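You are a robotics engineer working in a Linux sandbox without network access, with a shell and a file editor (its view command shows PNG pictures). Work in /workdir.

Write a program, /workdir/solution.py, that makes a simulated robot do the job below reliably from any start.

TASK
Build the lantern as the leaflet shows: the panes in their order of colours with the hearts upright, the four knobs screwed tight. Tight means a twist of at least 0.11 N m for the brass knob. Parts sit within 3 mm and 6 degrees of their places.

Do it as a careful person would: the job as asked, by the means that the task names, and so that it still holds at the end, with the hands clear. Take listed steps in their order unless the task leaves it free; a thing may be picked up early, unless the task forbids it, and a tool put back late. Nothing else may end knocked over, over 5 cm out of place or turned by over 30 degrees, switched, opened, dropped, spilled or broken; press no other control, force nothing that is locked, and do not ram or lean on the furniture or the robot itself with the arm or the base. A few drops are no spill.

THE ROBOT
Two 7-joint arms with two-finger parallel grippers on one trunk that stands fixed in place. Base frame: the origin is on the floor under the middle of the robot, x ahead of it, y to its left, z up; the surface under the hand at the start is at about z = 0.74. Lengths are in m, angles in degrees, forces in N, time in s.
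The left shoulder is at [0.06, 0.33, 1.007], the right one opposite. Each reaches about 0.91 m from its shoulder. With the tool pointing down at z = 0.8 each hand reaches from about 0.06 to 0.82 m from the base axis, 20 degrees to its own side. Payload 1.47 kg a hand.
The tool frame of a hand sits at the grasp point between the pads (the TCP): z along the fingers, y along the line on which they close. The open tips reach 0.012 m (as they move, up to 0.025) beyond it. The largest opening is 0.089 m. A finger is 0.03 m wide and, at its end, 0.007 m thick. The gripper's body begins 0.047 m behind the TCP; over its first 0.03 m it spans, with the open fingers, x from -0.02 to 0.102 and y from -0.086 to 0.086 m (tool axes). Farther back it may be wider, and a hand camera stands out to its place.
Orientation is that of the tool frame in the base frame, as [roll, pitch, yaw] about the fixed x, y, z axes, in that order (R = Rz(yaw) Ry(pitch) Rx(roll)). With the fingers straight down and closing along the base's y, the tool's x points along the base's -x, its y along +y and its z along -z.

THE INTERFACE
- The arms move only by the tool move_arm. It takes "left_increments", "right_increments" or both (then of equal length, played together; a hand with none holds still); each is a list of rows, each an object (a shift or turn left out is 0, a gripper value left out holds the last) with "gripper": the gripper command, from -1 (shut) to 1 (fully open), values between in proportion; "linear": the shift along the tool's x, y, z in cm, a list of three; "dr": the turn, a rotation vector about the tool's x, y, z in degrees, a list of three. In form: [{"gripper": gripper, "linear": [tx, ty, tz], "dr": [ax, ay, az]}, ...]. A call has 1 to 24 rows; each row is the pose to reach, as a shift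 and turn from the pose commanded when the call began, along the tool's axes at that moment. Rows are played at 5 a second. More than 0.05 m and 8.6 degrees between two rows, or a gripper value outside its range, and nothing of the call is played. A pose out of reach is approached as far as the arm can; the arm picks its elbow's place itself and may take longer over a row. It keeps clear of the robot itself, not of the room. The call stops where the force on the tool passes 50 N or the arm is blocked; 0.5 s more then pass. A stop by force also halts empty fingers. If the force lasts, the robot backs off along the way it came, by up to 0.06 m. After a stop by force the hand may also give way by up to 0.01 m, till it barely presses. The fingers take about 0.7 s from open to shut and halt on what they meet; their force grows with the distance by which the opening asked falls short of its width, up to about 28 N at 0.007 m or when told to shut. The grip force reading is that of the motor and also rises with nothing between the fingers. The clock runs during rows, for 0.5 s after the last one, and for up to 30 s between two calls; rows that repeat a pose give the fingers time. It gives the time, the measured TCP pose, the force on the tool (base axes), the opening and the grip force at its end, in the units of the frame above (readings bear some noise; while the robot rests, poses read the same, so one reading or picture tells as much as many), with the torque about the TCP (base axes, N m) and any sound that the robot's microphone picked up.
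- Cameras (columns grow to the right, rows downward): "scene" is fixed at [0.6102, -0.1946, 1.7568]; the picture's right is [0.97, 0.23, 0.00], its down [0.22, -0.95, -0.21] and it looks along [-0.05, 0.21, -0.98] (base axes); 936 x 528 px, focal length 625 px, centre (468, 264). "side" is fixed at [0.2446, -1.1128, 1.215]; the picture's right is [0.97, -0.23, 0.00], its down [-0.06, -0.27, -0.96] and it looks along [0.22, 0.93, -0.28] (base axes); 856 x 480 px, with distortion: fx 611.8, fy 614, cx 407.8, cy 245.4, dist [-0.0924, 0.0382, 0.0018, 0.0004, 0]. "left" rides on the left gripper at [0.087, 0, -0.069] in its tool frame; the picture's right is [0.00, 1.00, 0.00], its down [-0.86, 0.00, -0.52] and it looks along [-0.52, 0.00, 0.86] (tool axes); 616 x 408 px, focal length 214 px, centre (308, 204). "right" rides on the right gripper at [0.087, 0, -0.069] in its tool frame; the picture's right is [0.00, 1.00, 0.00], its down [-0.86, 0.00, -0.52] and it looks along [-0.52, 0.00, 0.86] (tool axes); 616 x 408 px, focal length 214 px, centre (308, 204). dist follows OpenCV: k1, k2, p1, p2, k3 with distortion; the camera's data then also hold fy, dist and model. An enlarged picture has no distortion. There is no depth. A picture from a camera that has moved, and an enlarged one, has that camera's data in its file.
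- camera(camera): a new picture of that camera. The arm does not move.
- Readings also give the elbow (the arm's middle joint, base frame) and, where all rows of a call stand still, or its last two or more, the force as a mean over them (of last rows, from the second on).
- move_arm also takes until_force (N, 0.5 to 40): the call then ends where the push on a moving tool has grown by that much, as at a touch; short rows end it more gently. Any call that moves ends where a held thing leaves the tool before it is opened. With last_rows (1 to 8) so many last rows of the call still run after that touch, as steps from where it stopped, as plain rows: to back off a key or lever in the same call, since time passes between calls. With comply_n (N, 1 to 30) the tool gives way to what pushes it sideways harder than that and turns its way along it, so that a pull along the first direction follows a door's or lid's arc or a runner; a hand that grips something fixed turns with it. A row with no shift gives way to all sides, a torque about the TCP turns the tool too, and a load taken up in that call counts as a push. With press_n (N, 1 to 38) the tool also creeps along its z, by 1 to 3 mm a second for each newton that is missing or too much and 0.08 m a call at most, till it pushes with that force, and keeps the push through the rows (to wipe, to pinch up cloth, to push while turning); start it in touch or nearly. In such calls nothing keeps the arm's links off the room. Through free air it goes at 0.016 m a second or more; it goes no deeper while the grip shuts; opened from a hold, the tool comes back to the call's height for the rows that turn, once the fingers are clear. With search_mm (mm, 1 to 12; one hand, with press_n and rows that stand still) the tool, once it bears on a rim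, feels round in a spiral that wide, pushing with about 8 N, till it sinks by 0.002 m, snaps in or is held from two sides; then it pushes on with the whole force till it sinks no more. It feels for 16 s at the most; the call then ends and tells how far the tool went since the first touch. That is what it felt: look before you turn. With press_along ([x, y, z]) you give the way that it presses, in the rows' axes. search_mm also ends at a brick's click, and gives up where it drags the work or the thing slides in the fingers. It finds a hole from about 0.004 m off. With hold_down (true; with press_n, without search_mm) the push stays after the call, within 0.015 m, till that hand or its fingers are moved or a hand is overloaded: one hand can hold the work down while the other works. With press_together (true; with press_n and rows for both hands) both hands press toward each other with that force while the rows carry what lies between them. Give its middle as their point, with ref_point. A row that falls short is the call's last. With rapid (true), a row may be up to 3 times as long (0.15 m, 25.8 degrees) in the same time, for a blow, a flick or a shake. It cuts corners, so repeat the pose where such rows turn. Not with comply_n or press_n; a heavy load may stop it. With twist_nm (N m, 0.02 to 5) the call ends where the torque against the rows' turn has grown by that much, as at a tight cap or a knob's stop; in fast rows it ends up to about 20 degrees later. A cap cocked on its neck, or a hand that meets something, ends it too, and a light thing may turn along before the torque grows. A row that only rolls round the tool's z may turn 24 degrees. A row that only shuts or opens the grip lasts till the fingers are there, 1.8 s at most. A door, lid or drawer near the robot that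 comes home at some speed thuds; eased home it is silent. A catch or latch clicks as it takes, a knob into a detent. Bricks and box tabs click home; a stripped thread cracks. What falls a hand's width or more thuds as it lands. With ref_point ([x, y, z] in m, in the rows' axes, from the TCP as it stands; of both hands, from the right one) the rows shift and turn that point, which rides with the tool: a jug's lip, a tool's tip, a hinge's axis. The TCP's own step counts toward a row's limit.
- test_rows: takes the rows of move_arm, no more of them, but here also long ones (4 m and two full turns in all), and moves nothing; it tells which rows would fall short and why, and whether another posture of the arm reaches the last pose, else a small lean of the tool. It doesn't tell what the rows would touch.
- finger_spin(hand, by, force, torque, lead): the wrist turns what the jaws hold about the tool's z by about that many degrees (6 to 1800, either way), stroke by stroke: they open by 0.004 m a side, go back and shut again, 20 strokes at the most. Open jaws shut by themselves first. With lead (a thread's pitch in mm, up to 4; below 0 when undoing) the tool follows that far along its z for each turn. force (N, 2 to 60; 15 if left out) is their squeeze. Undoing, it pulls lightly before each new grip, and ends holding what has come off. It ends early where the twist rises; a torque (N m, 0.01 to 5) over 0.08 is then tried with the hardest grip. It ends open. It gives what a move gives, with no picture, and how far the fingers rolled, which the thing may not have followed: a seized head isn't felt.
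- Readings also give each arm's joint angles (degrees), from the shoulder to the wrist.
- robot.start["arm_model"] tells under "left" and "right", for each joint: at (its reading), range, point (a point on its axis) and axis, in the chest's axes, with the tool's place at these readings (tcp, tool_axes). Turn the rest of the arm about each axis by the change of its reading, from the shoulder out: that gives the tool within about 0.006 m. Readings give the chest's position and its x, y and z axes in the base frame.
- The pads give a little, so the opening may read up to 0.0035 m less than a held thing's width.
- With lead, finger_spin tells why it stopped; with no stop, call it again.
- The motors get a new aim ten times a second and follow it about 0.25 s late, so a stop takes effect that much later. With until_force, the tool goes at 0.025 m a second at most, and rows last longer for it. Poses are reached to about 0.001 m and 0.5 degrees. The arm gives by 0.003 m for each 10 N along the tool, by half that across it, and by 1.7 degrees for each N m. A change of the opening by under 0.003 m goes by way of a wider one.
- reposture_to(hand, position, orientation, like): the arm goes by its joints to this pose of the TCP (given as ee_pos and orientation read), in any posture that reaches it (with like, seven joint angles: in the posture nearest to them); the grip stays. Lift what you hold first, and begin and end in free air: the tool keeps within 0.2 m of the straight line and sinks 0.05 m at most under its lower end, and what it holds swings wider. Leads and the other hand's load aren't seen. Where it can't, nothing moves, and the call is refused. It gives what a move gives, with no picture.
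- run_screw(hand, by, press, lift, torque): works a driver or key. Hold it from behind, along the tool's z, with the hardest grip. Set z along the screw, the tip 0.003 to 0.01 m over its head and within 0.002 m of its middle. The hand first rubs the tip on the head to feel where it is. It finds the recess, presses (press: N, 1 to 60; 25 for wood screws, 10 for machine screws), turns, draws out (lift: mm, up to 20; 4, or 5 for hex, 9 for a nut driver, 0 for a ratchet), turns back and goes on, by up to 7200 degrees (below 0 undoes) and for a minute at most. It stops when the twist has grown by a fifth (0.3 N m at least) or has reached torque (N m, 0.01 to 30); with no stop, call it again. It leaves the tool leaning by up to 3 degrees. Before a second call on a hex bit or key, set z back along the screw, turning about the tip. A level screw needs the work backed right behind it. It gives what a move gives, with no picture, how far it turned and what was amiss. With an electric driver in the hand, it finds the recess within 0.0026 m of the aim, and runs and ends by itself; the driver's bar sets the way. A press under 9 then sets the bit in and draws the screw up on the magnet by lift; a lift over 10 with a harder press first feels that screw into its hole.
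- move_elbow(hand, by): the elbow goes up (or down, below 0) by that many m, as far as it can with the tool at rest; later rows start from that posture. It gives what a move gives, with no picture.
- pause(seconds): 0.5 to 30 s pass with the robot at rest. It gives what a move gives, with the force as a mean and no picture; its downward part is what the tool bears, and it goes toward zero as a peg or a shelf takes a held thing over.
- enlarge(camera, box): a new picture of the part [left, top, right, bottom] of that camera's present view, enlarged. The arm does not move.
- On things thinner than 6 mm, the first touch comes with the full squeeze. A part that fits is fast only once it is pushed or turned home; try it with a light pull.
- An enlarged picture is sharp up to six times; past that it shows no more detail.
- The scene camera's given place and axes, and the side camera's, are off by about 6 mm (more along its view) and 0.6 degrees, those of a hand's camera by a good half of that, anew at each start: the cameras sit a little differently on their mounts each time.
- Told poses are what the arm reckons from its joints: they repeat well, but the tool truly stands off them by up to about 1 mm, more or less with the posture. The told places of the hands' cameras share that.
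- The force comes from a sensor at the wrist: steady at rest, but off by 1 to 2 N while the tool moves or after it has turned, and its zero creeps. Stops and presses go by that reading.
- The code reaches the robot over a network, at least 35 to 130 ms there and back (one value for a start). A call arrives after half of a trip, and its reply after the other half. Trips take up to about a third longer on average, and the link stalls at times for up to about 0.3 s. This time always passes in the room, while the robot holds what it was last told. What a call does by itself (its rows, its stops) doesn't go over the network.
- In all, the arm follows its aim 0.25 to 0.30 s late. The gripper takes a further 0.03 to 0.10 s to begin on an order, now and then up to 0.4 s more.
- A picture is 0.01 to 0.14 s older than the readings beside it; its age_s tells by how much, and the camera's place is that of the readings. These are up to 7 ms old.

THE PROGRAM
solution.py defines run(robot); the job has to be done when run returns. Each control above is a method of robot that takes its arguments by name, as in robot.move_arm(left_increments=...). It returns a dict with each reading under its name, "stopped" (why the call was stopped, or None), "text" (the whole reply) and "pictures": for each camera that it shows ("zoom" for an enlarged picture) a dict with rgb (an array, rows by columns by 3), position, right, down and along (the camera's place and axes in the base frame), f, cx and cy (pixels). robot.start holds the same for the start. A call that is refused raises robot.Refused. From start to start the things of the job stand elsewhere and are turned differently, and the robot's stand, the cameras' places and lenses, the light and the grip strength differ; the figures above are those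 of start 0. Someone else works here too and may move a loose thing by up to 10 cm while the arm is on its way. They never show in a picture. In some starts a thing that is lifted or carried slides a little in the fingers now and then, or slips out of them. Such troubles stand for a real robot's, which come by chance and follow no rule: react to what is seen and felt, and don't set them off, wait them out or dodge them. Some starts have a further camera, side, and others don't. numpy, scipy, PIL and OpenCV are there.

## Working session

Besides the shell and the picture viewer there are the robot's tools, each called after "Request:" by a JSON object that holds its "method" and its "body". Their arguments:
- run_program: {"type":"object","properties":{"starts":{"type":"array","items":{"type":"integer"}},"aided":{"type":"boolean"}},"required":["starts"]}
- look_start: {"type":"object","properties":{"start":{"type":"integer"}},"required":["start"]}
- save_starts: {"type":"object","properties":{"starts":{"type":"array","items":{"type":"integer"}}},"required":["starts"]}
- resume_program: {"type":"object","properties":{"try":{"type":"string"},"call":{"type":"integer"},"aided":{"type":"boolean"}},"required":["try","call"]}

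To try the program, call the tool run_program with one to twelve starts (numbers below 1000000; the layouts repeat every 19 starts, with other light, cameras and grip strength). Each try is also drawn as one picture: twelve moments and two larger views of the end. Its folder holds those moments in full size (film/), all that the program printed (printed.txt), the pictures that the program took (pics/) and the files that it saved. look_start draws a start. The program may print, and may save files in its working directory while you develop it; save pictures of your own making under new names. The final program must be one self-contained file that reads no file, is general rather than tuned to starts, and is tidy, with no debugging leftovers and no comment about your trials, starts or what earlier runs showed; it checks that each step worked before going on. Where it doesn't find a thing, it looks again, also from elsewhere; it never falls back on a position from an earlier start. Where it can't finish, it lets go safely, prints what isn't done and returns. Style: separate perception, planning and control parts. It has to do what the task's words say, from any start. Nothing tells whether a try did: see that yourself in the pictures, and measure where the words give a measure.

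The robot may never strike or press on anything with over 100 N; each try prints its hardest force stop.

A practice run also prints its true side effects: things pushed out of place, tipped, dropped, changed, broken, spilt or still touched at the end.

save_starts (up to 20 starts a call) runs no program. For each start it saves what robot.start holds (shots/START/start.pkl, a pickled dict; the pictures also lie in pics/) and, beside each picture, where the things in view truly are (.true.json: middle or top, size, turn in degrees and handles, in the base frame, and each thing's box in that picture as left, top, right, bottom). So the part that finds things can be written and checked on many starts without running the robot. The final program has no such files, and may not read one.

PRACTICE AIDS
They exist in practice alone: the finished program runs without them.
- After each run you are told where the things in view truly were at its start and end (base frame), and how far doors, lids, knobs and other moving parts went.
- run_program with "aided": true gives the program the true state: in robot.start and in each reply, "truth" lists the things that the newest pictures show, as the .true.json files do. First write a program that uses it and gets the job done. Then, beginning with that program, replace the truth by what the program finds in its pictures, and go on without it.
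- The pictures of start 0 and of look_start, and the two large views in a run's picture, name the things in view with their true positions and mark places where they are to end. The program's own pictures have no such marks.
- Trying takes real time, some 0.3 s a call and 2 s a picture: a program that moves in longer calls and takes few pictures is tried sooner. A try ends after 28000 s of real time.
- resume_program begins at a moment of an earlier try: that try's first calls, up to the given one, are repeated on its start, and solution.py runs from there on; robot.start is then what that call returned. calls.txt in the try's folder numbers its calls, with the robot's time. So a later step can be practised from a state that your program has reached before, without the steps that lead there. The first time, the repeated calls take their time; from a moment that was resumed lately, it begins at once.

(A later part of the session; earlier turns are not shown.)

```bash
cd /workdir && cat src/40_control.py src/50_skills.py
```

```text
# ======================================================================================================================
# Control
# ======================================================================================================================

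WIDEST = 0.089
ROWS_PER_CALL = 24
ROW_TURN, ROW_ROLL = 8.0, 22.0
BRISK, STEADY, GENTLE = 0.045, 0.03, 0.01


class Link:
    """The robot's controls, with the newest readings kept."""

    def __init__(self, robot):
        self.robot = robot
        self.readings = robot.start
        if "left_ee_pos" not in self.readings:
            self.call("pause", seconds=0.5)

    def call(self, control, **arguments):
        try:
            reply = getattr(self.robot, control)(**arguments)
        except self.robot.Refused as refusal:
            raise Trouble(f"the robot refused {control}: {refusal}") from refusal
        if "left_ee_pos" in reply:
            self.readings = reply
        return reply


class Hand:
    """One arm with its gripper. Rows count from the commanded pose, so that pose is kept track of as `aim`."""

    def __init__(self, link, side):
        self.link, self.side = link, side
        self.aim = self.pose

    def reading(self, name):
        return self.link.readings[f"{self.side}_{name}"]

    @property
    def pose(self):
        pose = rigid(self.reading("ee_pos"))
        pose[:3, :3] = Rotation.from_euler("xyz", self.reading("orientation"), degrees=True).as_matrix()
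        return pose

    @property
    def opening(self):
        return self.reading("grip_width")

    @property
    def force(self):
        return np.array(self.reading("wrist_force"))

    @property
    def twist(self):
        return self.reading("wrist_torque")[2]

    @property
    def elbow_swing(self):
        return abs(self.reading("joint angles")[2])

    @property
    def roll(self):
        return HANDEDNESS[self.side] * self.reading("joint angles")[6]

    def play(self, poses, opening=None, **options):
        """Play poses as rows. Returns why the robot stopped early, or None."""
        for first in range(0, len(poses), ROWS_PER_CALL):
            batch = poses[first:first + ROWS_PER_CALL]
            steps = [inverse(self.aim) @ pose for pose in batch]
            rows = [{"linear": (100 * step[:3, 3]).tolist(), "dr": turn_of(step).tolist()} for step in steps]
            if opening is not None:
                rows[0]["gripper"] = float(np.clip(2 * opening / WIDEST - 1, -1, 1))
            stopped = self.link.call("move_arm", **{f"{self.side}_increments": rows}, **options)["stopped"]
            if stopped and "on the row's line" in stopped:
                self.aim = nearest_on_path([self.aim] + batch, self.pose)
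            elif stopped or "press_n" in options or np.linalg.norm((self.pose - batch[-1])[:3, 3]) > 6 * MM:
                self.aim = self.pose
            else:
                self.aim = batch[-1]
            if stopped:
                return stopped
        return None

    def go(self, *stations, step=BRISK, rest=0, opening=None, **options):
        """Move in straight lines through the stations, rolling the way round that the wrist allows."""
        poses, start = [], self.aim
        facing = azimuth(self.side, start[:3, 3]) + self.roll
        yaw = facing + wrap(yaw_of(start) - facing)
        for station in stations:
            roll = wrap(yaw_of(station) - yaw)
            twist = yaw + roll - azimuth(self.side, station[:3, 3])
            if abs(twist) > 180 and (abs(roll) > 10 or apart(start, station) > 0.03):
                roll -= math.copysign(360, twist)
            poses += straight_path(start, station, roll, step)
            start, yaw = station, yaw + roll
        stopped = self.play(poses + [start] * rest, opening, **options)
        if rest and not stopped:
            self.aim = blend(self.aim, self.pose, 0.3 + 0.6 * ramp(apart(self.aim, self.pose), 0.4 * MM, 1.2 * MM))
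        return stopped

    def settle_at(self, pose, point=(0, 0, 0), tolerance=0.5 * MM):
        """Come to rest at a pose, correcting till that point of the tool is within the tolerance, seen from above."""
        for _ in range(3):
            stopped = self.go(pose, step=GENTLE, rest=3, until_force=7)
            if stopped or np.linalg.norm((apply(self.pose, point) - apply(pose, point))[:2]) < tolerance:
                break
        return stopped

    def feel_toward(self, pose, force, step):
        """Move toward a pose till something pushes back with that force. Returns whether it did."""
        before = self.force
        return bool(self.go(pose, step=step, until_force=force)) or self.force[2] - before[2] > force

    def roll_by(self, angle, **options):
        """Turn clockwise about the tool's axis. Returns why the robot stopped early, or None."""
        return self.play([self.aim @ rigid(turn=(0, 0, share * angle)) for share in eased(abs(angle) / ROW_ROLL)], **options)

    def grip(self, opening):
        self.play([self.aim], opening)
        return self.opening

    def swing_to(self, pose):
        """Go by the joints to a pose high over the table, ending with the elbow straight up."""
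        angles = Rotation.from_matrix(pose[:3, :3]).as_euler("xyz", degrees=True)
        try:
            self.link.call("reposture_to", hand=self.side, position=pose[:3, 3].tolist(),
                           orientation=angles.tolist(), like=plain_posture(self.side, pose))
            self.link.call("pause", seconds=0.5)
            self.aim = self.pose
        except Trouble:
            self.go(pose)


def blend(first, second, share):
    change = inverse(first) @ second
    return first @ rigid(share * change[:3, 3], share * turn_of(change))


def eased(count):
    """Shares of a way, for rows at most 1 / count long that start and end softly."""
    ramp = [0.35, 0.7] if count > 1.5 else []
    lengths = np.array(ramp + [1.0] * max(math.ceil(count - 2 * sum(ramp)), 0 if ramp else 1) + ramp[::-1])
    return np.cumsum(lengths) / lengths.sum()


def straight_path(start, end, roll, step):
    """Poses for the rows from start to end, with that much roll about the vertical."""
    way, yaw, lean = end[:3, 3] - start[:3, 3], yaw_of(start), lean_of(start)
    leaning = lean_of(end) - lean
    only_rolls = np.linalg.norm(way) < 1e-6 and np.linalg.norm(leaning) < 1e-4
    turn_rows = (abs(roll) + np.linalg.norm(leaning)) / (ROW_ROLL if only_rolls else ROW_TURN)
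    return [moved(tool_down(start[:3, 3] + share * way, yaw + share * roll), turn=lean + share * leaning)
            for share in eased(max(np.linalg.norm(way) / step, turn_rows))]


def nearest_on_path(poses, pose):
    """The pose on a chain of rows whose position is nearest to that of the given one."""
    options = []
    for start, end in zip(poses, poses[1:]):
        way = end[:3, 3] - start[:3, 3]
        share = np.clip((pose[:3, 3] - start[:3, 3]) @ way / max(way @ way, 1e-12), 0, 1)
        options.append(blend(start, end, share))
    return min(options, key=lambda option: np.linalg.norm((option - pose)[:3, 3]))
# ======================================================================================================================
# Control: looking, picking, carrying and setting down
# ======================================================================================================================

# A held thing: its shape, its pose in the tool frame as last seen and as gripped, the grasp and where it was taken.
Load = namedtuple("Load", "shape in_tool gripped grasp origin")

LEANS = (0, 10, -10, 20, -20, 30, -30)
HOPS = [(0, 0), *circle((0, 0), 1.3 * MM, 6)]


class Lost(Trouble):
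    """A part is not where it was believed to be."""


class Slipped(Lost):
    """The held part has left the fingers."""


class Worker:
    """The robot at its bench. One hand works; the other waits beside the robot or steadies the lantern."""

    def __init__(self, robot):
        self.link, self.bench = Link(robot), Bench()
        self.hands = {side: Hand(self.link, side) for side in SIDES}
        self.cameras = {side: HandCamera(self.link, hand) for side, hand in self.hands.items()}
        self.scene = SceneCamera(self.link)
        self.side = self.helper = self.load = None

    @property
    def hand(self):
        return self.hands[self.side]

    @property
    def camera(self):
        return self.cameras[self.side]

    @property
    def readiness(self):
        return {side: (hand.roll, 0 if side == self.side else 2) for side, hand in self.hands.items()}

    def side_for(self, thing):
        """The hand with which to look at a thing."""
        return min(SIDES, key=lambda side: (side == self.helper, np.linalg.norm(thing.middle - SHOULDERS[side])
                                            - 0.15 * (side == self.side)))

    # Moving about

    def hang(self, tool):
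        """How far the fingertips, the camera or the load, with room for it to slide, reach under the TCP."""
        things = hand_at(tool, 20 * MM)
        if self.load:
            things.append(Thing(self.load.shape, raised(tool @ self.load.in_tool, -15 * MM)))
        return tool[2, 3] - lowest_of(things)

    def lofty(self, pose):
        """A pose over the given one from which the arm may swing by its joints."""
        pose = tool_down((*pose[:2, 3], max(pose[2, 3], 0.99)), yaw_of(pose))
        return within_reach(self.side, pose, 50 * MM)

    def withdraw(self):
        if self.side:
            self.travel(self.lofty(self.hand.aim), rest=0)
            self.hand.swing_to(parking_pose(self.side))
            self.side = None

    def park(self):
        self.withdraw()
        self.side, self.helper = self.helper, None
        self.withdraw()

    def travel(self, goal, side=None, opening=None, rest=2):
        """Bring a hand, the working one if none is named, over everything to the goal."""
        if side not in (None, self.side):
            self.withdraw()
            self.side = side
            self.hand.swing_to(self.lofty(goal))
        elif not self.load and self.hand.elbow_swing > 45 and apart(self.hand.aim, goal) > 0.1 and rest:
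            self.travel(self.lofty(self.hand.aim), rest=0)
            self.hand.swing_to(self.lofty(goal))
        start = self.hand.aim
        route = plan_route(self.bench, self.side, start, goal, max(self.hang(start), self.hang(goal)))
        self.expect_free(self.hand.go(*route, step=STEADY if self.load else BRISK, rest=rest, opening=opening))

    def expect_free(self, stopped):
        self.check_load()
        if stopped:
            raise Trouble(f"the {self.side} hand was stopped: {stopped}")

    def check_load(self, doubt=False):
        """Raise Slipped if the held thing has left the fingers."""
        if self.load and (doubt or "left the tool" in (self.link.readings.get("stopped") or "")
                          or self.hand.opening < self.load.grasp.width - PAD_GIVE):
            self.hand.play([self.hand.aim] * 5, 0.0)
            if self.hand.opening < PANE_THICKNESS - PAD_GIVE:
                shape, self.load = self.load.shape, None
                raise Slipped(f"the {shape.name} slipped out of the fingers")

    def rise(self):
        """Straight up, till the hand and its load are over everything."""
        aim = self.hand.aim
        z = max(aim[2, 3], self.bench.skyline + self.hang(aim))
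        self.travel(within_reach(self.side, at_height(aim, z)))

    def steady(self, side, pose):
        """Rest that hand's fingertips on the lantern, and leave them there."""
        self.park()
        self.travel(raised(pose, 14 * MM), side, 0.0)
        hand, unloaded = self.hand, self.hand.force[2]
        if not hand.feel_toward(raised(pose, -6 * MM), 4, 1.5 * MM) or hand.pose[2, 3] > pose[2, 3] + 6 * MM:
            raise Lost("the steadying hand didn't find the roof frame")
        for _ in range(5):
            if hand.force[2] - unloaded < 5:
                hand.play([raised(hand.aim, -1.5 * MM)] * 3)
        self.side, self.helper = None, side

    # Looking

    def overviews(self):
        """Views of the table: the scene camera's, then the hands' from two places each."""
        self.park()
        yield self.scene.view()
        for side, y in itertools.product(SIDES, (0.28, 0.04)):
            sign = HANDEDNESS[side]
            self.travel(tool_down((0.52, sign * y, 1.0), sign * 125), side, 0.0)
            yield self.camera.view()

    def viewpoints(self, side, thing, yaw):
        """Two tool poses that show the thing well from different sides, the first about 40 degrees off that yaw."""
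        others, rated = self.bench.things(but=[thing]), []
        obstacles = boxes_of(others + self.helping_hand)
        for turn, back in itertools.product(range(-160, 181, 20), (0, 60 * MM)):
            pose = tool_down((thing.middle[0] - back, thing.middle[1], self.bench.skyline + 30 * MM), yaw + turn)
            pose = within_reach(side, pose)
            roll = wrist_roll(side, pose)
            if abs(roll) < MOST_ROLL and room_for_hand(pose, 50 * MM, obstacles) > 12 * MM:
                seen = Outline(self.cameras[side].foreseen(pose, 40 * MM), thing, others).share_seen
                detour = abs(roll - self.hands[side].roll) + abs(roll - wrap(yaw - azimuth(side, pose[:3, 3])))
                rated.append((3 * (1 - seen) + abs(abs(turn) - 40) / 40 + detour / 300 + 5 * back, pose))
        poses = [pose for _, pose in sorted(rated, key=lambda option: option[0])]
        return poses[:1] + [pose for pose in poses if abs(wrap(yaw_of(pose) - yaw_of(poses[0]))) > 70][:1]

    @property
    def helping_hand(self):
        return hand_at(self.hands[self.helper].pose, 0.0) if self.helper else []

    def beside(self, tool):
        """A tool pose near the given one at which a wide load leaves the lantern in sight."""
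        bench, obstacles = self.bench, boxes_of(self.bench.things())

        def merit(pose):
            held, view = Thing(self.load.shape, pose @ self.load.in_tool), self.camera.foreseen(pose, self.hand.opening)
            room = min(room_for_hand(pose, self.hand.opening, obstacles), gap_between(boxes_of([held]), obstacles))
            seen = sum(Outline(view, part, [held, *bench.lantern]).share_seen
                       for part in bench.lantern if part.shape in (BASE, POST))
            return room > 8 * MM, seen

        return max((within_reach(self.side, moved(tool, 0.1 * toward(yaw))) for yaw in range(0, 360, 20)), key=merit)

    def locate(self, thing, side, yaw, opening):
        """Look at a loose part from near by and correct its pose. Returns a view that showed it."""
        bench, views, found = self.bench, [], None
        for pose in self.viewpoints(side, thing, yaw):
            if not found:
                self.travel(pose, side, opening)
                views.append(self.camera.view([thing], 25 * MM))
                if thing.support and thing.stands and len(views) == 1:
                    found = refind(views[0], thing, bench.things(but=[thing]), 18 * MM)
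        found = found or views and pin_down(views, thing, bench.things(but=[thing, *bench.holders]))
        if not found or any(other.shape is thing.shape and np.linalg.norm(other.middle - found.middle) < 10 * MM
                            for other in bench.things(but=[thing])):
            bench.loose.remove(thing)
            bench.phantoms.append(thing)
            raise Lost(f"the {thing.shape.name} is not where it was seen")
        thing.pose, thing.support = found.pose, found.support
        return views[-1]

    def track_lantern(self, view, others=()):
        """Correct the lantern's place by the view. Returns its parts as seen, with the view's own error in height."""
        bench = self.bench
        seen = fit_lantern(view, bench.lantern, [*bench.things(but=bench.lantern), *self.helping_hand, *others])
        if not seen:
            raise Lost("the lantern is not where it was seen")
        bench.lantern = on_table(seen)
        return seen

    def look_at_lantern(self):
        view = self.camera.view(self.bench.lantern, 8 * MM)
        return view, self.track_lantern(view)

    def look_at_load(self, also=()):
        """Find out how the load truly sits in the fingers. Returns the view, which also shows those things, and it."""
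        tool = self.hand.pose
        gripped = Thing(self.load.shape, tool @ self.load.gripped)
        span = [gripped.carried(upright(0, 0, z * MM)) for z in (8, -25)]
        view = self.camera.view([*span, *also], 6 * MM)
        held = fit_in_hand(view, gripped, tool, self.bench.things())
        self.check_load(doubt=held.support < LIKELY)
        self.load = self.load._replace(in_tool=inverse(tool) @ held.pose)
        return view, held

    # Picking and setting down

    def take(self, thing, plan):
        """Pick a loose part up; plan(thing) gives the transfer. Returns the transfer that was begun."""
        transfer = plan(thing)
        views = [self.locate(thing, transfer.side, yaw_of(transfer.pick), transfer.grasp.opening)] if thing.stands else []
        transfer = plan(thing)
        if transfer is None:
            raise Trouble(f"the {thing.shape.name} can't be taken as planned")
        clear = thing.corners[:, 2].max() + 12 * MM + self.hang(transfer.pick)
        over = within_reach(transfer.side, at_height(transfer.pick, clear), 0)
        self.travel(over, transfer.side, transfer.grasp.opening)

        others, thing.support = self.bench.things(but=[thing]), 0.0
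        views, spreads = [*views, self.camera.view([thing], 8 * MM)], resting(thing.shape, 0.5 * MM, 1.0)
        if thing.shape is POST and thing.stands:
            seen = with_grooves(views, thing, others, spreads)
        else:
            seen = fit(views, [thing], spreads, others)[0]
        if support(views[-1], seen, others) < (LIKELY if thing.stands else LIKELY / 2):
            raise Trouble(f"the {thing.shape.name} has moved")
        held_at = apply(transfer.pick, (0, 0, 10 * MM))
        motion = seen.pose @ inverse(thing.pose)
        turn, thing.pose = yaw_of(motion), seen.pose
        if abs(turn) > 20:
            raise Trouble(f"the {thing.shape.name} is turned otherwise than it seemed")
        pick = moved(transfer.pick, (apply(motion, held_at) - held_at) * (1, 1, 0), (0, 0, turn))
        self.close_on(pick, transfer.grasp)

        self.bench.loose.remove(thing)
        origin = pick @ inverse(transfer.grasp.pose)
        in_tool = inverse(at_height(pick, self.hand.pose[2, 3])) @ origin
        self.load = Load(thing.shape, in_tool, in_tool, transfer.grasp, origin)
        if self.hand.go(within_reach(self.side, raised(pick, 26 * MM), 0), step=5 * MM, until_force=4.5):
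            self.check_load()
            self.hand.go(pick, step=5 * MM)
            self.let_go()
            raise Lost(f"the {thing.shape.name} doesn't come free")
        self.check_load()
        return transfer

    def close_on(self, pick, grasp):
        """Go down to the pose with open fingers and shut them; open and come back up if that doesn't feel right."""
        hand, over = self.hand, within_reach(self.side, at_height(pick, self.hand.aim[2, 3]), 0)
        self.expect_free(hand.settle_at(over))
        if hand.feel_toward(pick, 6, 5 * MM) and hand.pose[2, 3] > pick[2, 3] + 2 * MM:
            hand.go(over, step=GENTLE)
            raise Lost("the fingers met something on their way down")
        hand.go(hand.aim, opening=0.0, rest=2)
        if abs(hand.opening - grasp.width) > 3.5 * MM:
            width = hand.opening
            hand.grip(max(grasp.opening, width + 6 * MM))
            hand.go(over, step=GENTLE)
            raise Lost(f"the fingers shut to {width / MM:.0f} mm instead of {grasp.width / MM:.0f}")

    def tool_for(self, pose):
        """The tool pose that puts the load at that pose."""
        return pose @ inverse(self.load.in_tool)

    @property
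    def load_pose(self):
        return self.hand.pose @ self.load.in_tool

    def lower_onto(self, z):
        """Let the load down till it bears. Returns how far over that height its foot has come to rest."""
        hand = self.hand
        for short, step in ((6 * MM, 5 * MM), (-3 * MM, 1.5 * MM)):
            way = self.load_pose[2, 3] - z - short
            touched = way > 0 and hand.feel_toward(raised(hand.aim, -way), 4, step)
            self.check_load()
            if touched:
                break
        return self.load_pose[2, 3] - z

    def let_go(self):
        opening, self.load = self.load.grasp.opening if self.load else self.hand.opening + 10 * MM, None
        self.hand.grip(opening)
        self.rise()

    def set_down(self, pose):
        """Leave the load at that pose on the table or in its holder, where it is a loose part again."""
        self.travel(within_reach(self.side, self.tool_for(at_height(pose, self.bench.skyline))))
        self.look_at_load()
        for hop in HOPS:
            stopped = self.hand.settle_at(within_reach(self.side, self.tool_for(moved(pose, (*hop, 26 * MM))), 0))
            self.check_load()
            if not stopped and self.lower_onto(pose[2, 3]) < 8 * MM:
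                break
            self.look_at_load()
            if self.load_pose[2, 3] < pose[2, 3] + 8 * MM:
                break
        thing = Thing(self.load.shape, pose)
        self.bench.loose.append(thing.flipped() if thing.shape is POST and tilt_of(pose) > 90 else thing)
        self.let_go()

    def put_aside(self, thing, side, kept_clear=()):
        """Move a loose part to a free place near by where that hand reaches it, standing it up if it can be."""
        def plan(thing):
            return plan_transfer(self.bench, thing, goals, 30 * MM, self.readiness, LEANS)

        for room in np.array([45, 30, 15]) * MM + np.linalg.norm(thing.shape.corners[0, :2]):
            places = handy_places(free_places(self.bench, thing, room, kept_clear), [side], thing.middle)
            for goals in resting_poses(thing, places, side):
                if plan(thing):
                    transfer = self.take(thing, plan)
                    return self.set_down(transfer.place @ inverse(transfer.grasp.pose))
        raise Trouble(f"there is no way to move the {thing.shape.name}")

    def free_hand(self):
        """Put the load back, or let go of whatever the fingers hold."""
        if self.load:
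            self.set_down(self.load.origin)
        elif self.side:
            self.let_go()
```

```bash
cd /workdir && cat src/55_fitting.py src/60_job.py
```

```text
# ======================================================================================================================
# Control: fitting the parts together
# ======================================================================================================================

TOUCH = 2.2
SIDE_STEPS = np.array([0, 0.6, -0.6, 1.2, -1.2, 1.8, -1.8]) * MM
PANE_SLANT = 4.5
THREAD_PITCH, KNOB_MOUTH = 0.8 * MM, 2 * MM
KNOB_TRAVEL = ROD_TOP - KNOB_MOUTH - THREAD_PITCH - BASE_FLOOR - POST_HEIGHT - ROOF_THICKNESS
SEATING_TWIST, LEAST_TWIST, AIMED_TWIST, TIGHTENING_STEP = 0.1, 0.135, 0.18, 8


def advances(worker, start, end, leading=(0, 0, 0)):
    """Bring the tool from start to end, with that point of the load leading. Comes back if it meets something."""
    hand = worker.hand
    worker.expect_free(hand.settle_at(start, apply(worker.load.in_tool, leading), 0.4 * MM))
    blocked = hand.feel_toward(end, TOUCH, 1.1 * MM)
    worker.check_load()
    if blocked:
        worker.expect_free(hand.go(start, step=GENTLE))
    return not blocked


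def seat(worker, goal):
    """Let a load that has entered down to its place."""
    for _ in range(3):
        if worker.lower_onto(goal[2, 3]) < worker.load.grasp.drop + 4 * MM:
            return
        worker.expect_free(worker.hand.go(raised(worker.hand.aim, 2 * MM), step=GENTLE, rest=1))
        worker.look_at_load()
    raise Trouble(f"the {worker.load.shape.name} sticks on its way down")


def thread_on(worker, slot, goal):
    """A post or the roof frame onto the rods, or the tea light into its ring."""
    for hop in HOPS:
        mouth = worker.tool_for(moved(goal, (*hop, slot.entry)))
        if advances(worker, raised(mouth, 2.5 * MM), raised(mouth, -min(4.5 * MM, 0.6 * slot.entry))):
            return seat(worker, goal)
    raise Trouble(f"the {slot.name} doesn't go in")


def slide_in(worker, goal, near, far):
    """A pane into the grooves whose bottoms end at those two points, one lower corner after the other.

    Slanted in its own plane, the pane has to meet only one groove at a time, and has play along its width.
    """
    along = unit((near - far) * (1, 1, 0))
    across = np.cross((0, 0, 1), along)
    way = np.sign(goal[:3, 0] @ along)
    corner = np.array([way * PANE_WIDTH / 2, 0, 0])

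    def tool_at(point, swing=0.0, slant=PANE_SLANT):
        """The slanted pane with its low corner at the point and its other end swung aside by that much."""
        level = upright(*point, bearing(way * along) - math.degrees(swing / PANE_WIDTH))
        return worker.tool_for(level @ rigid(turn=(0, way * slant, 0)) @ rigid(-corner))

    up, drop = np.array([0, 0, MM]), PANE_WIDTH * math.sin(math.radians(PANE_SLANT)) / MM
    for offset in SIDE_STEPS:
        mouth = near + offset * across - 2.5 * MM * along
        if advances(worker, tool_at(mouth + 2.5 * up), tool_at(mouth - 3.5 * up), corner):
            break
    else:
        raise Trouble("the pane's first corner doesn't find its groove")
    centred = mouth + along * (((near + far) / 2 - mouth) @ along + PANE_WIDTH / 2)
    for push, swing in [*itertools.product([0.5 * MM], SIDE_STEPS[:3]), *itertools.product([2.5 * MM], SIDE_STEPS)]:
        inside = centred + push * along - drop * up
        if advances(worker, tool_at(inside + 2.3 * up, swing), tool_at(inside - 3.5 * up - 0.5 * MM * along, swing), -corner):
            break
    else:
        raise Trouble("the pane's second corner doesn't find its groove")
    level = tool_at(inside - 14 * up - 0.7 * MM * along, swing, 0.0)
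    worker.expect_free(worker.hand.go(level, step=4 * MM, until_force=8))
    seat(worker, goal)


def push_square(worker, post):
    """Push a post that has turned on its rod square again, with the sides of the fingers against its face."""
    touching = plan_squaring(worker.bench, worker.side, post)
    inward = unit((post.pose - touching)[:3, 3] * (1, 1, 0))
    start = moved(touching, -8 * MM * inward)
    worker.travel(raised(start, 25 * MM), opening=5 * MM)
    if not worker.hand.settle_at(start):
        worker.hand.go(moved(touching, 2 * MM * inward), step=1.5 * MM, rest=1, until_force=6)
    worker.hand.go(at_height(start, worker.hand.aim[2, 3]), step=GENTLE)
    worker.rise()


def set_on_rod(worker, slot, goal):
    """Rest the knob's mouth on its rod."""
    hand, top = worker.hand, goal[2, 3] + slot.entry
    for hop in HOPS:
        start = worker.tool_for(moved(goal, (*hop, slot.entry + 2 * MM)))
        worker.expect_free(hand.settle_at(start))
        touched = hand.feel_toward(raised(start, -7.5 * MM), TOUCH, 1.2 * MM)
        worker.check_load()
        if touched and worker.load_pose[2, 3] < top - 0.4 * KNOB_MOUTH:
            return
        worker.expect_free(hand.go(start, step=GENTLE))
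    raise Trouble("the knob doesn't go onto its rod")


def thread_catches(hand):
    """Give the knob on its rod a first turn and try it with a light pull. If it comes off, it ends clear of the rod."""
    resting_at = hand.pose[2, 3]
    hand.play([at_height(hand.aim, resting_at - 1.5 * MM)])
    hand.roll_by(hand.roll + MOST_ROLL, twist_nm=SEATING_TWIST)
    turned = at_height(hand.aim, resting_at - THREAD_PITCH)
    hand.play([turned] * 4)
    slack = min(hand.force[2], 1.0)
    for pull in (2 * MM, 5 * MM):
        hand.play([raised(turned, pull / 2)] + [raised(turned, pull)] * 3)
        if slack - hand.force[2] > 1.5:
            hand.play([raised(turned, pull / 2), turned])
            return True
    return False


def take_new_hold(hand, opening):
    """Open, roll back as far as the wrist goes and shut. Returns the twists that the sensor read without a load."""
    hand.grip(opening)
    idle = [hand.twist]
    hand.roll_by(hand.roll - MOST_ROLL)
    hand.play([hand.aim] * 2)
    idle.append(hand.twist)
    if abs(hand.grip(0.0) - KNOB_WIDTH) > 3.5 * MM:
        raise Lost("the fingers have lost the knob")
    return idle


def screw_tight(hand, opening):
    """Turn the held knob down in long strokes, then in small steps till several readings together show it tight."""
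    idle, seated = [], False
    for _ in range(14):
        idle += take_new_hold(hand, opening)
        if not seated and not hand.roll_by(hand.roll + MOST_ROLL, twist_nm=SEATING_TWIST):
            seated = hand.twist - np.mean(idle) > 0.7 * SEATING_TWIST
            continue
        twists, seated = [], True
        while seated and hand.roll > TIGHTENING_STEP - MOST_ROLL:
            hand.play([hand.aim @ rigid(turn=(0, 0, TIGHTENING_STEP))] * 2)
            twists.append(hand.twist - np.mean(idle))
            if len(twists) >= 4 and np.mean(twists[-3:]) > AIMED_TWIST or len(twists) >= 16 and np.mean(twists[-8:]) > LEAST_TWIST:
                return twists
            seated = len(twists) < 4 or np.mean(twists[-4:]) > 0.4 * SEATING_TWIST
    raise Trouble("the knob turns without getting tight")
# ======================================================================================================================
# The job
# ======================================================================================================================

class Job:
    def __init__(self, robot):
        self.worker = Worker(robot)
        self.bench, self.steps = self.worker.bench, leaflet_steps()
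        self.tight = set()

    def missing(self, shape):
        return sum(slot.shape is shape and slot.name not in self.bench.built for slot in self.steps)

    # Getting to know the table

    def get_ready(self):
        """Find the base, learn the cameras' mounts from it, and find everything else."""
        worker, bench = self.worker, self.bench
        overviews = worker.overviews()
        view = next(overviews)
        sighting = find_base_roughly(view, table_places(table_outline(view), 5 * MM), 5 * MM, 15 * MM)
        elsewhere = (find_base_roughly(other, level_grid(*WORK_AREA, 6 * MM), 6 * MM, 5 * MM) for other in overviews)
        found = sighting or next(filter(None, elsewhere), None)
        if not found:
            raise Trouble("the base was not found")
        bench.base = Thing(BASE, upright(*found.pose[:2, 3], TABLE_Z, wrap(yaw_of(found.pose), 90)))
        for side in reversed(SIDES):
            self.calibrate_hand(side)
        if sighting and apart(sighting.pose, bench.base.pose) < 40 * MM:
            change, _ = calibrate([view], [sighting], SceneCamera.MOUNT_SPREADS, bench.base, 0.3 * MM)
            worker.scene.mount, view = worker.scene.mount @ change, view.remounted(change)
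        bench.table = table_outline(view)
        bench.leaflet = find_leaflet(view, bench.table)
        self.take_stock(view)

    def calibrate_hand(self, side):
        worker, bench, camera = self.worker, self.bench, self.worker.cameras[side]
        views, sightings = [], []
        for roll in HANDEDNESS[side] * np.array([125, 5, -115]):
            outward = azimuth(side, bench.base.pose[:3, 3])
            position = at_height(moved(bench.base.pose, -45 * MM * toward(outward)), bench.skyline + 45 * MM)[:3, 3]
            worker.travel(within_reach(side, tool_down(position, outward + roll), 15 * MM), side, WIDEST, rest=3)
            if camera.white is None:
                camera.white = camera.view().white
            doubt = 15 * MM if sightings else 40 * MM
            view = camera.view([bench.base], doubt)
            sighting = find_base_roughly(view, places_near(bench.base.pose, doubt, 3 * MM), 3 * MM, 5 * MM)
            if not sighting:
                raise Lost("the base is not where it was seen")
            sighting = turned_like(sighting, bench.base.pose)
            bench.base = Thing(BASE, upright(*sighting.pose[:2, 3], TABLE_Z, yaw_of(sighting.pose)))
            views.append(view)
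            sightings.append(sighting)
        change, base = calibrate(views, sightings, HandCamera.MOUNT_SPREADS, bench.base, 10 * MM)
        if base.support < SURE:
            raise Trouble(f"the views of the {side} camera don't agree")
        camera.mount, bench.base = camera.mount @ change, base

    def take_stock(self, view):
        """Find all loose parts, and the holders under them, in a view of the whole table."""
        bench = self.bench
        bench.loose = []

        def find(shape, step, count):
            places = table_places(bench.table, step, [thing for thing in (bench.leaflet, bench.base) if thing])
            return find_standing(view, shape, places, step, bench.things(but=bench.holders), count)[:count]

        def hold(holder):
            bench.holders = [thing for thing in bench.holders if thing.shape is not holder.shape] + [holder]

        if self.missing(ROOF):
            for roof in find(ROOF, 5 * MM, 1):
                bench.loose.append(roof)
                hold(Thing(REST, at_height(roof.pose, TABLE_Z)))
        stands = find(FULL_STAND, 4 * MM, 1) if self.missing(POST) == 4 else []
        if stands:
            hold(Thing(STAND, at_height(stands[0].pose, TABLE_Z)))
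            bench.loose += [Thing(POST, stands[0].pose @ upright(*peg, POST.foot), stands[0].support)
                            for peg in rectangle(PEG_OFFSET, PEG_OFFSET)]
        for shape in (POST, *PANES.values(), KNOB, LIGHT)[len(stands):]:
            if self.missing(shape):
                bench.loose += find(shape, 3 * MM, self.missing(shape))
        panes = [thing for thing in bench.loose if thing.shape in PANES.values()]
        if len(panes) == 4:
            hold(rack_under(panes))
        for thing in bench.loose:
            thing.pose = at_height(thing.pose, TABLE_Z + thing.shape.foot)

    def survey(self, sought):
        """Find everything anew. A part of the sought shape is looked for in any pose, from elsewhere too if need be."""
        bench, overviews = self.bench, self.worker.overviews()
        view = next(overviews)
        bench.lantern = find_lantern(view, bench.lantern, table_places(bench.table, 5 * MM))
        self.take_stock(view)
        if sought and self.missing(sought):
            any(self.seek(sought, overview) for overview in itertools.chain([view], overviews))

    def seek(self, shape, view):
        """Complete the stock of one shape with parts that may have fallen. Returns whether it is complete."""
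        bench, count = self.bench, self.missing(shape)
        found = [thing for thing in bench.loose if thing.shape is shape]
        bench.loose = [thing for thing in bench.loose if thing.shape is not shape]
        ruled_out = [thing for thing in [*bench.built.values(), *bench.phantoms] if thing.shape is shape]

        def new(things):
            return [thing for thing in things if all(np.linalg.norm(thing.middle - other.middle) > 15 * MM
                                                     for other in ruled_out)]

        plain = [thing for thing in new(found) if thing.support > 0.85]
        if len(plain) < count:
            others = [*bench.built.values(), *plain]
            found += find_tumbled(view, shape, table_places(bench.table, 4 * MM), 4 * MM, TABLE_Z + 10 * MM, others, 24)
            for roof in (part for part in others if part.shape is ROOF):
                found += find_tumbled(view, shape, places_near(roof.pose, BASE_HALF, 4 * MM), 4 * MM,
                                      roof.pose[2, 3] + ROOF_THICKNESS, others, 6)
        found = distinct(plain + sorted(new(found), key=lambda thing: -thing.support), LIKELY, 20 * MM)[:count]
        bench.loose += [thing if thing in plain else Thing(shape, thing.pose) for thing in found]
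        return len(found) == count

    def bring_base_near(self):
        """Slide the base by its ring to where both hands reach its rods."""
        worker, bench = self.worker, self.bench
        for _ in range(4):
            slide = plan_base_slide(bench)
            if np.allclose(slide.goal, bench.base.pose):
                return
            if not slide.in_the_way:
                break
            thing = slide.in_the_way[0]
            worker.put_aside(thing, "left" if thing.shape is LIGHT else "right", [slide.swept])
        transfer = plan_transfer(bench, bench.base, like_poses(BASE, bench.base.pose), 0.1, worker.readiness)
        if transfer is None:
            return
        over = within_reach(transfer.side, at_height(transfer.pick, bench.skyline + 25 * MM))
        worker.travel(over, transfer.side, transfer.grasp.opening)
        hold = inverse(bench.base.pose) @ transfer.pick
        worker.look_at_lantern()
        worker.expect_free(worker.hand.go(raised(bench.base.pose @ hold, 20 * MM), step=STEADY))
        worker.close_on(bench.base.pose @ hold, transfer.grasp)
        worker.hand.go(slide.goal @ hold, step=5 * MM, until_force=8)
        bench.base = Thing(BASE, at_height(worker.hand.aim @ inverse(hold), TABLE_Z))
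        worker.hand.grip(transfer.grasp.opening)
        worker.rise()
        worker.look_at_lantern()
        if apart(bench.base.pose, slide.goal) > 10 * MM:
            raise Trouble("the base didn't slide all the way")

    # The leaflet's steps

    def fetch(self, slot):
        """Pick up a part for the slot. Returns the transfer, or None if the part turns out to be in its place.

        A part that has fallen, or that no hand can bring from where it is, is first moved to a handier place.
        """
        worker, bench, place = self.worker, self.bench, self.bench.place_of(slot)
        small = slot.shape in (KNOB, LIGHT)
        side = max(SIDES, key=lambda side: min(reach_margin(side, tool_down(place[:3, 3] + (0, 0, 0.06), 0)), 5 * MM)
                   + MM * (side == ("left" if slot.shape in (POST, LIGHT) else "right")))

        def plan(thing):
            if thing.stands or not (small or slot.shape is POST):
                return plan_transfer(bench, thing, like_poses(slot.shape, place), slot.entry + SIGHTING_GAP,
                                     worker.readiness, (0,) if small else LEANS, None if small else bench.base.middle)
            return None

        for _ in range(4):
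            parts = [thing for thing in bench.loose if thing.shape is slot.shape]
            if not parts:
                raise Lost(f"no {slot.shape.name} is in sight")
            for thing in parts:
                if not thing.support:
                    looking = worker.side_for(thing)
                    worker.locate(thing, looking, azimuth(looking, thing.middle) + HANDEDNESS[looking] * 100, WIDEST)
                if thing.stands and np.linalg.norm((thing.pose - self.expected(slot).pose)[:3, 3]) < 2.5 * MM:
                    bench.loose.remove(thing)
                    return None
            parts = [thing for thing in parts if not thing.stands] or parts
            rated = [(transfer.cost, thing) for thing, transfer in zip(parts, map(plan, parts)) if transfer]
            if rated:
                return worker.take(min(rated, key=lambda option: option[0])[1], plan)
            worker.put_aside(parts[0], side)
        raise Trouble(f"no hand can bring the {slot.name} to its place")

    def expected(self, slot):
        """The slot's part as it should be by now: a knob stands higher till it is tight."""
        loose = slot.shape is KNOB and slot.name not in self.tight
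        return Thing(slot.shape, raised(self.bench.place_of(slot), KNOB_TRAVEL * loose))

    def sight(self, slot, in_base):
        """Hold the load over its place and see both in one picture. Returns the view, the lantern and the load."""
        worker, bench = self.worker, self.bench
        goal = bench.base.pose @ in_base
        over = at_height(goal, max(goal[2, 3] + slot.entry + SIGHTING_GAP, TABLE_Z + ROD_TOP + 10 * MM))
        if slot.shape in PANES.values():
            over = moved(over, 14 * MM * over[:3, 1] * np.sign(over[:3, 1] @ (SHOULDERS[worker.side] - over[:3, 3])))
        tool = within_reach(worker.side, worker.tool_for(over))
        worker.travel(worker.beside(tool) if slot.shape is ROOF or worker.load.grasp.drop else tool, rest=3)
        view, held = worker.look_at_load(bench.lantern)
        if held.pose[2, 3] < over[2, 3] - 6 * MM:
            worker.expect_free(worker.hand.go(raised(worker.hand.aim, over[2, 3] - held.pose[2, 3]), step=GENTLE, rest=3))
            view, held = worker.look_at_load(bench.lantern)
        return view, worker.track_lantern(view, [held]), held

    def put_in(self, slot, transfer):
        """Fit the held part into its slot."""
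        worker, bench, place = self.worker, self.bench, transfer.place
        if slot.shape is KNOB:
            place = tool_down(place[:3, 3], azimuth(worker.side, place[:3, 3]) + MOST_ROLL)
        in_base = inverse(bench.base.pose) @ place @ inverse(transfer.grasp.pose)
        for _ in range(3):
            view, lantern, held = self.sight(slot, in_base)
            goal = lantern[0].pose @ in_base
            try:
                if slot.shape is KNOB:
                    return self.start_knob(slot, goal)
                if slot.shape in PANES.values():
                    return slide_in(worker, goal, *find_grooves(view, lantern, goal, [held]))
                return thread_on(worker, slot, goal)
            except Trouble as trouble:
                if not worker.load:
                    raise
                print(f"Trying again: {trouble}.")
        raise Trouble(f"the {slot.name} doesn't fit as it is held")

    def start_knob(self, slot, goal):
        """Once its thread may have caught, the knob counts as a part of the lantern and is never lifted."""
        worker = self.worker
        set_on_rod(worker, slot, goal)
        load, worker.load = worker.load, None
        self.bench.built[slot.name] = self.expected(slot)
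        if not thread_catches(worker.hand):
            del self.bench.built[slot.name]
            worker.load = load
            worker.check_load()
            raise Trouble("the knob's thread hasn't caught")

    def install(self, slot):
        if slot.name not in self.bench.built:
            transfer = self.fetch(slot)
            try:
                if transfer:
                    self.put_in(slot, transfer)
            except Slipped:
                if apart(self.worker.hand.pose, self.bench.place_of(slot)) > 40 * MM:
                    raise
            self.bench.built[slot.name] = self.expected(slot)
            self.worker.let_go()
        self.inspect(slot)

    def inspect(self, slot):
        """See that the part sits in its place, looking from up to three sides."""
        worker, bench = self.worker, self.bench

        def sits():
            view = worker.camera.view(bench.lantern, 8 * MM)
            try:
                lantern = worker.track_lantern(view)
            except Lost:
                return False
            part = lantern[1 + list(bench.built).index(slot.name)]
            return sits_in_place(view, part, [thing for thing in lantern if thing is not part] + worker.helping_hand)

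        if worker.side and sits():
            return
        side = worker.side_for(bench.base)
        for pose in worker.viewpoints(side, bench.built[slot.name], yaw_of(worker.hands[side].aim)):
            worker.travel(pose, side, 50 * MM)
            if sits():
                return
        del bench.built[slot.name]
        self.tight.discard(slot.name)
        raise Lost(f"the {slot.name} doesn't sit in its place")

    def square_posts(self):
        """A pane on its way in can turn a post on its rod: look from above, and push such posts square."""
        worker, bench = self.worker, self.bench
        side = worker.side_for(bench.base)
        for _ in range(6):
            outward = azimuth(side, bench.base.middle)
            yaw = outward + math.copysign(120, worker.hands[side].roll)
            yaw -= wrap(yaw - yaw_of(bench.base.pose), 90)
            over = tool_down((*(bench.base.middle - 60 * MM * toward(yaw))[:2], bench.skyline + 30 * MM), yaw)
            worker.travel(within_reach(side, over), side, 5 * MM, rest=3)
            view, lantern = worker.look_at_lantern()
            turns = [(abs(post_turn(view, post, [part for part in lantern if part is not post])), post)
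                     for post in lantern if post.shape is POST]
            turn, post = max(turns, key=lambda option: option[0])
            if turn < 3.7:
                return
            push_square(worker, post)
        if turn > 6:
            raise Trouble("a post stays turned on its rod")

    def tighten(self, slot):
        """Screw a knob tight with the hand on its side, while the other hand keeps the lantern from turning."""
        worker, bench = self.worker, self.bench
        if slot.name not in bench.built:
            self.install(slot)
        side, helper = SIDES if slot.pose[1, 3] > 0 else reversed(SIDES)
        if worker.helper != helper:
            knobs = [self.expected(other) for other in self.steps
                     if other.shape is KNOB and other.pose[1, 3] * slot.pose[1, 3] > 0]
            worker.steady(helper, plan_steadying(bench, helper, knobs))
        grasp = grasps_of(KNOB, (0,))[0]

        def hold():
            position = apply(bench.place_of(slot), grasp.pose[:3, 3]) + (0, 0, MM)
            return tool_down(position, azimuth(side, position) + MOST_ROLL - 8)

        worker.travel(within_reach(side, raised(hold(), 42 * MM)), side, grasp.opening)
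        self.inspect(slot)
        worker.travel(within_reach(side, raised(hold(), 42 * MM)), side, grasp.opening, rest=0)
        worker.close_on(hold(), grasp)
        screw_tight(worker.hand, grasp.opening)
        self.tight.add(slot.name)
        bench.built[slot.name] = self.expected(slot)
        worker.let_go()
        self.inspect(slot)

    # The whole

    def persist(self, step, *slots, tries=8):
        """Do a step. After a trouble, free the hand, look around if something is amiss, and do the step again."""
        bench, lost = self.bench, False
        for attempt in range(tries):
            try:
                if attempt:
                    self.worker.free_hand()
                    if (lost or attempt > 1) and bench.table is not None:
                        self.survey(slots[0].shape if slots else None)
                    if slots and slots[0].shape in PANES.values():
                        self.square_posts()
                    lost = False
                step(*slots)
                bench.phantoms = []
                return
            except Trouble as trouble:
                print(f"Trouble: {trouble}.")
                lost = lost or isinstance(trouble, Lost)
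                if attempt == tries - 1:
                    raise

    def prepare(self):
        for side, hand in self.worker.hands.items():
            hand.swing_to(parking_pose(side))
        self.persist(self.get_ready)
        self.persist(self.bring_base_near)

    def build(self):
        self.prepare()
        for slot in self.steps:
            if slot.name not in self.bench.built:
                if slot.shape is ROOF:
                    self.persist(self.square_posts, tries=3)
                self.persist(self.install, slot)
        for slot in sorted((slot for slot in self.steps if slot.shape is KNOB), key=lambda slot: slot.pose[1, 3] < 0):
            self.persist(self.tighten, slot)

    def finish(self):
        """Let go safely, take the hands away and tell what isn't done."""
        worker = self.worker
        for action in (worker.free_hand, worker.free_hand, worker.park, worker.park):
            try:
                action()
            except Trouble as trouble:
                print(f"Trouble: {trouble}.")
        undone = [f"the {slot.name} is not in place" for slot in self.steps if slot.name not in self.bench.built]
        undone += [f"the {name} is not tight" for name, part in self.bench.built.items()
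                   if part.shape is KNOB and name not in self.tight]
        print(f"Not done: {', '.join(undone)}." if undone else "The lantern is built and its four knobs are tight.")


def run(robot):
    job = Job(robot)
    try:
        job.build()
    except Exception as error:
        print(f"Giving up: {error!r}")
    job.finish()
```

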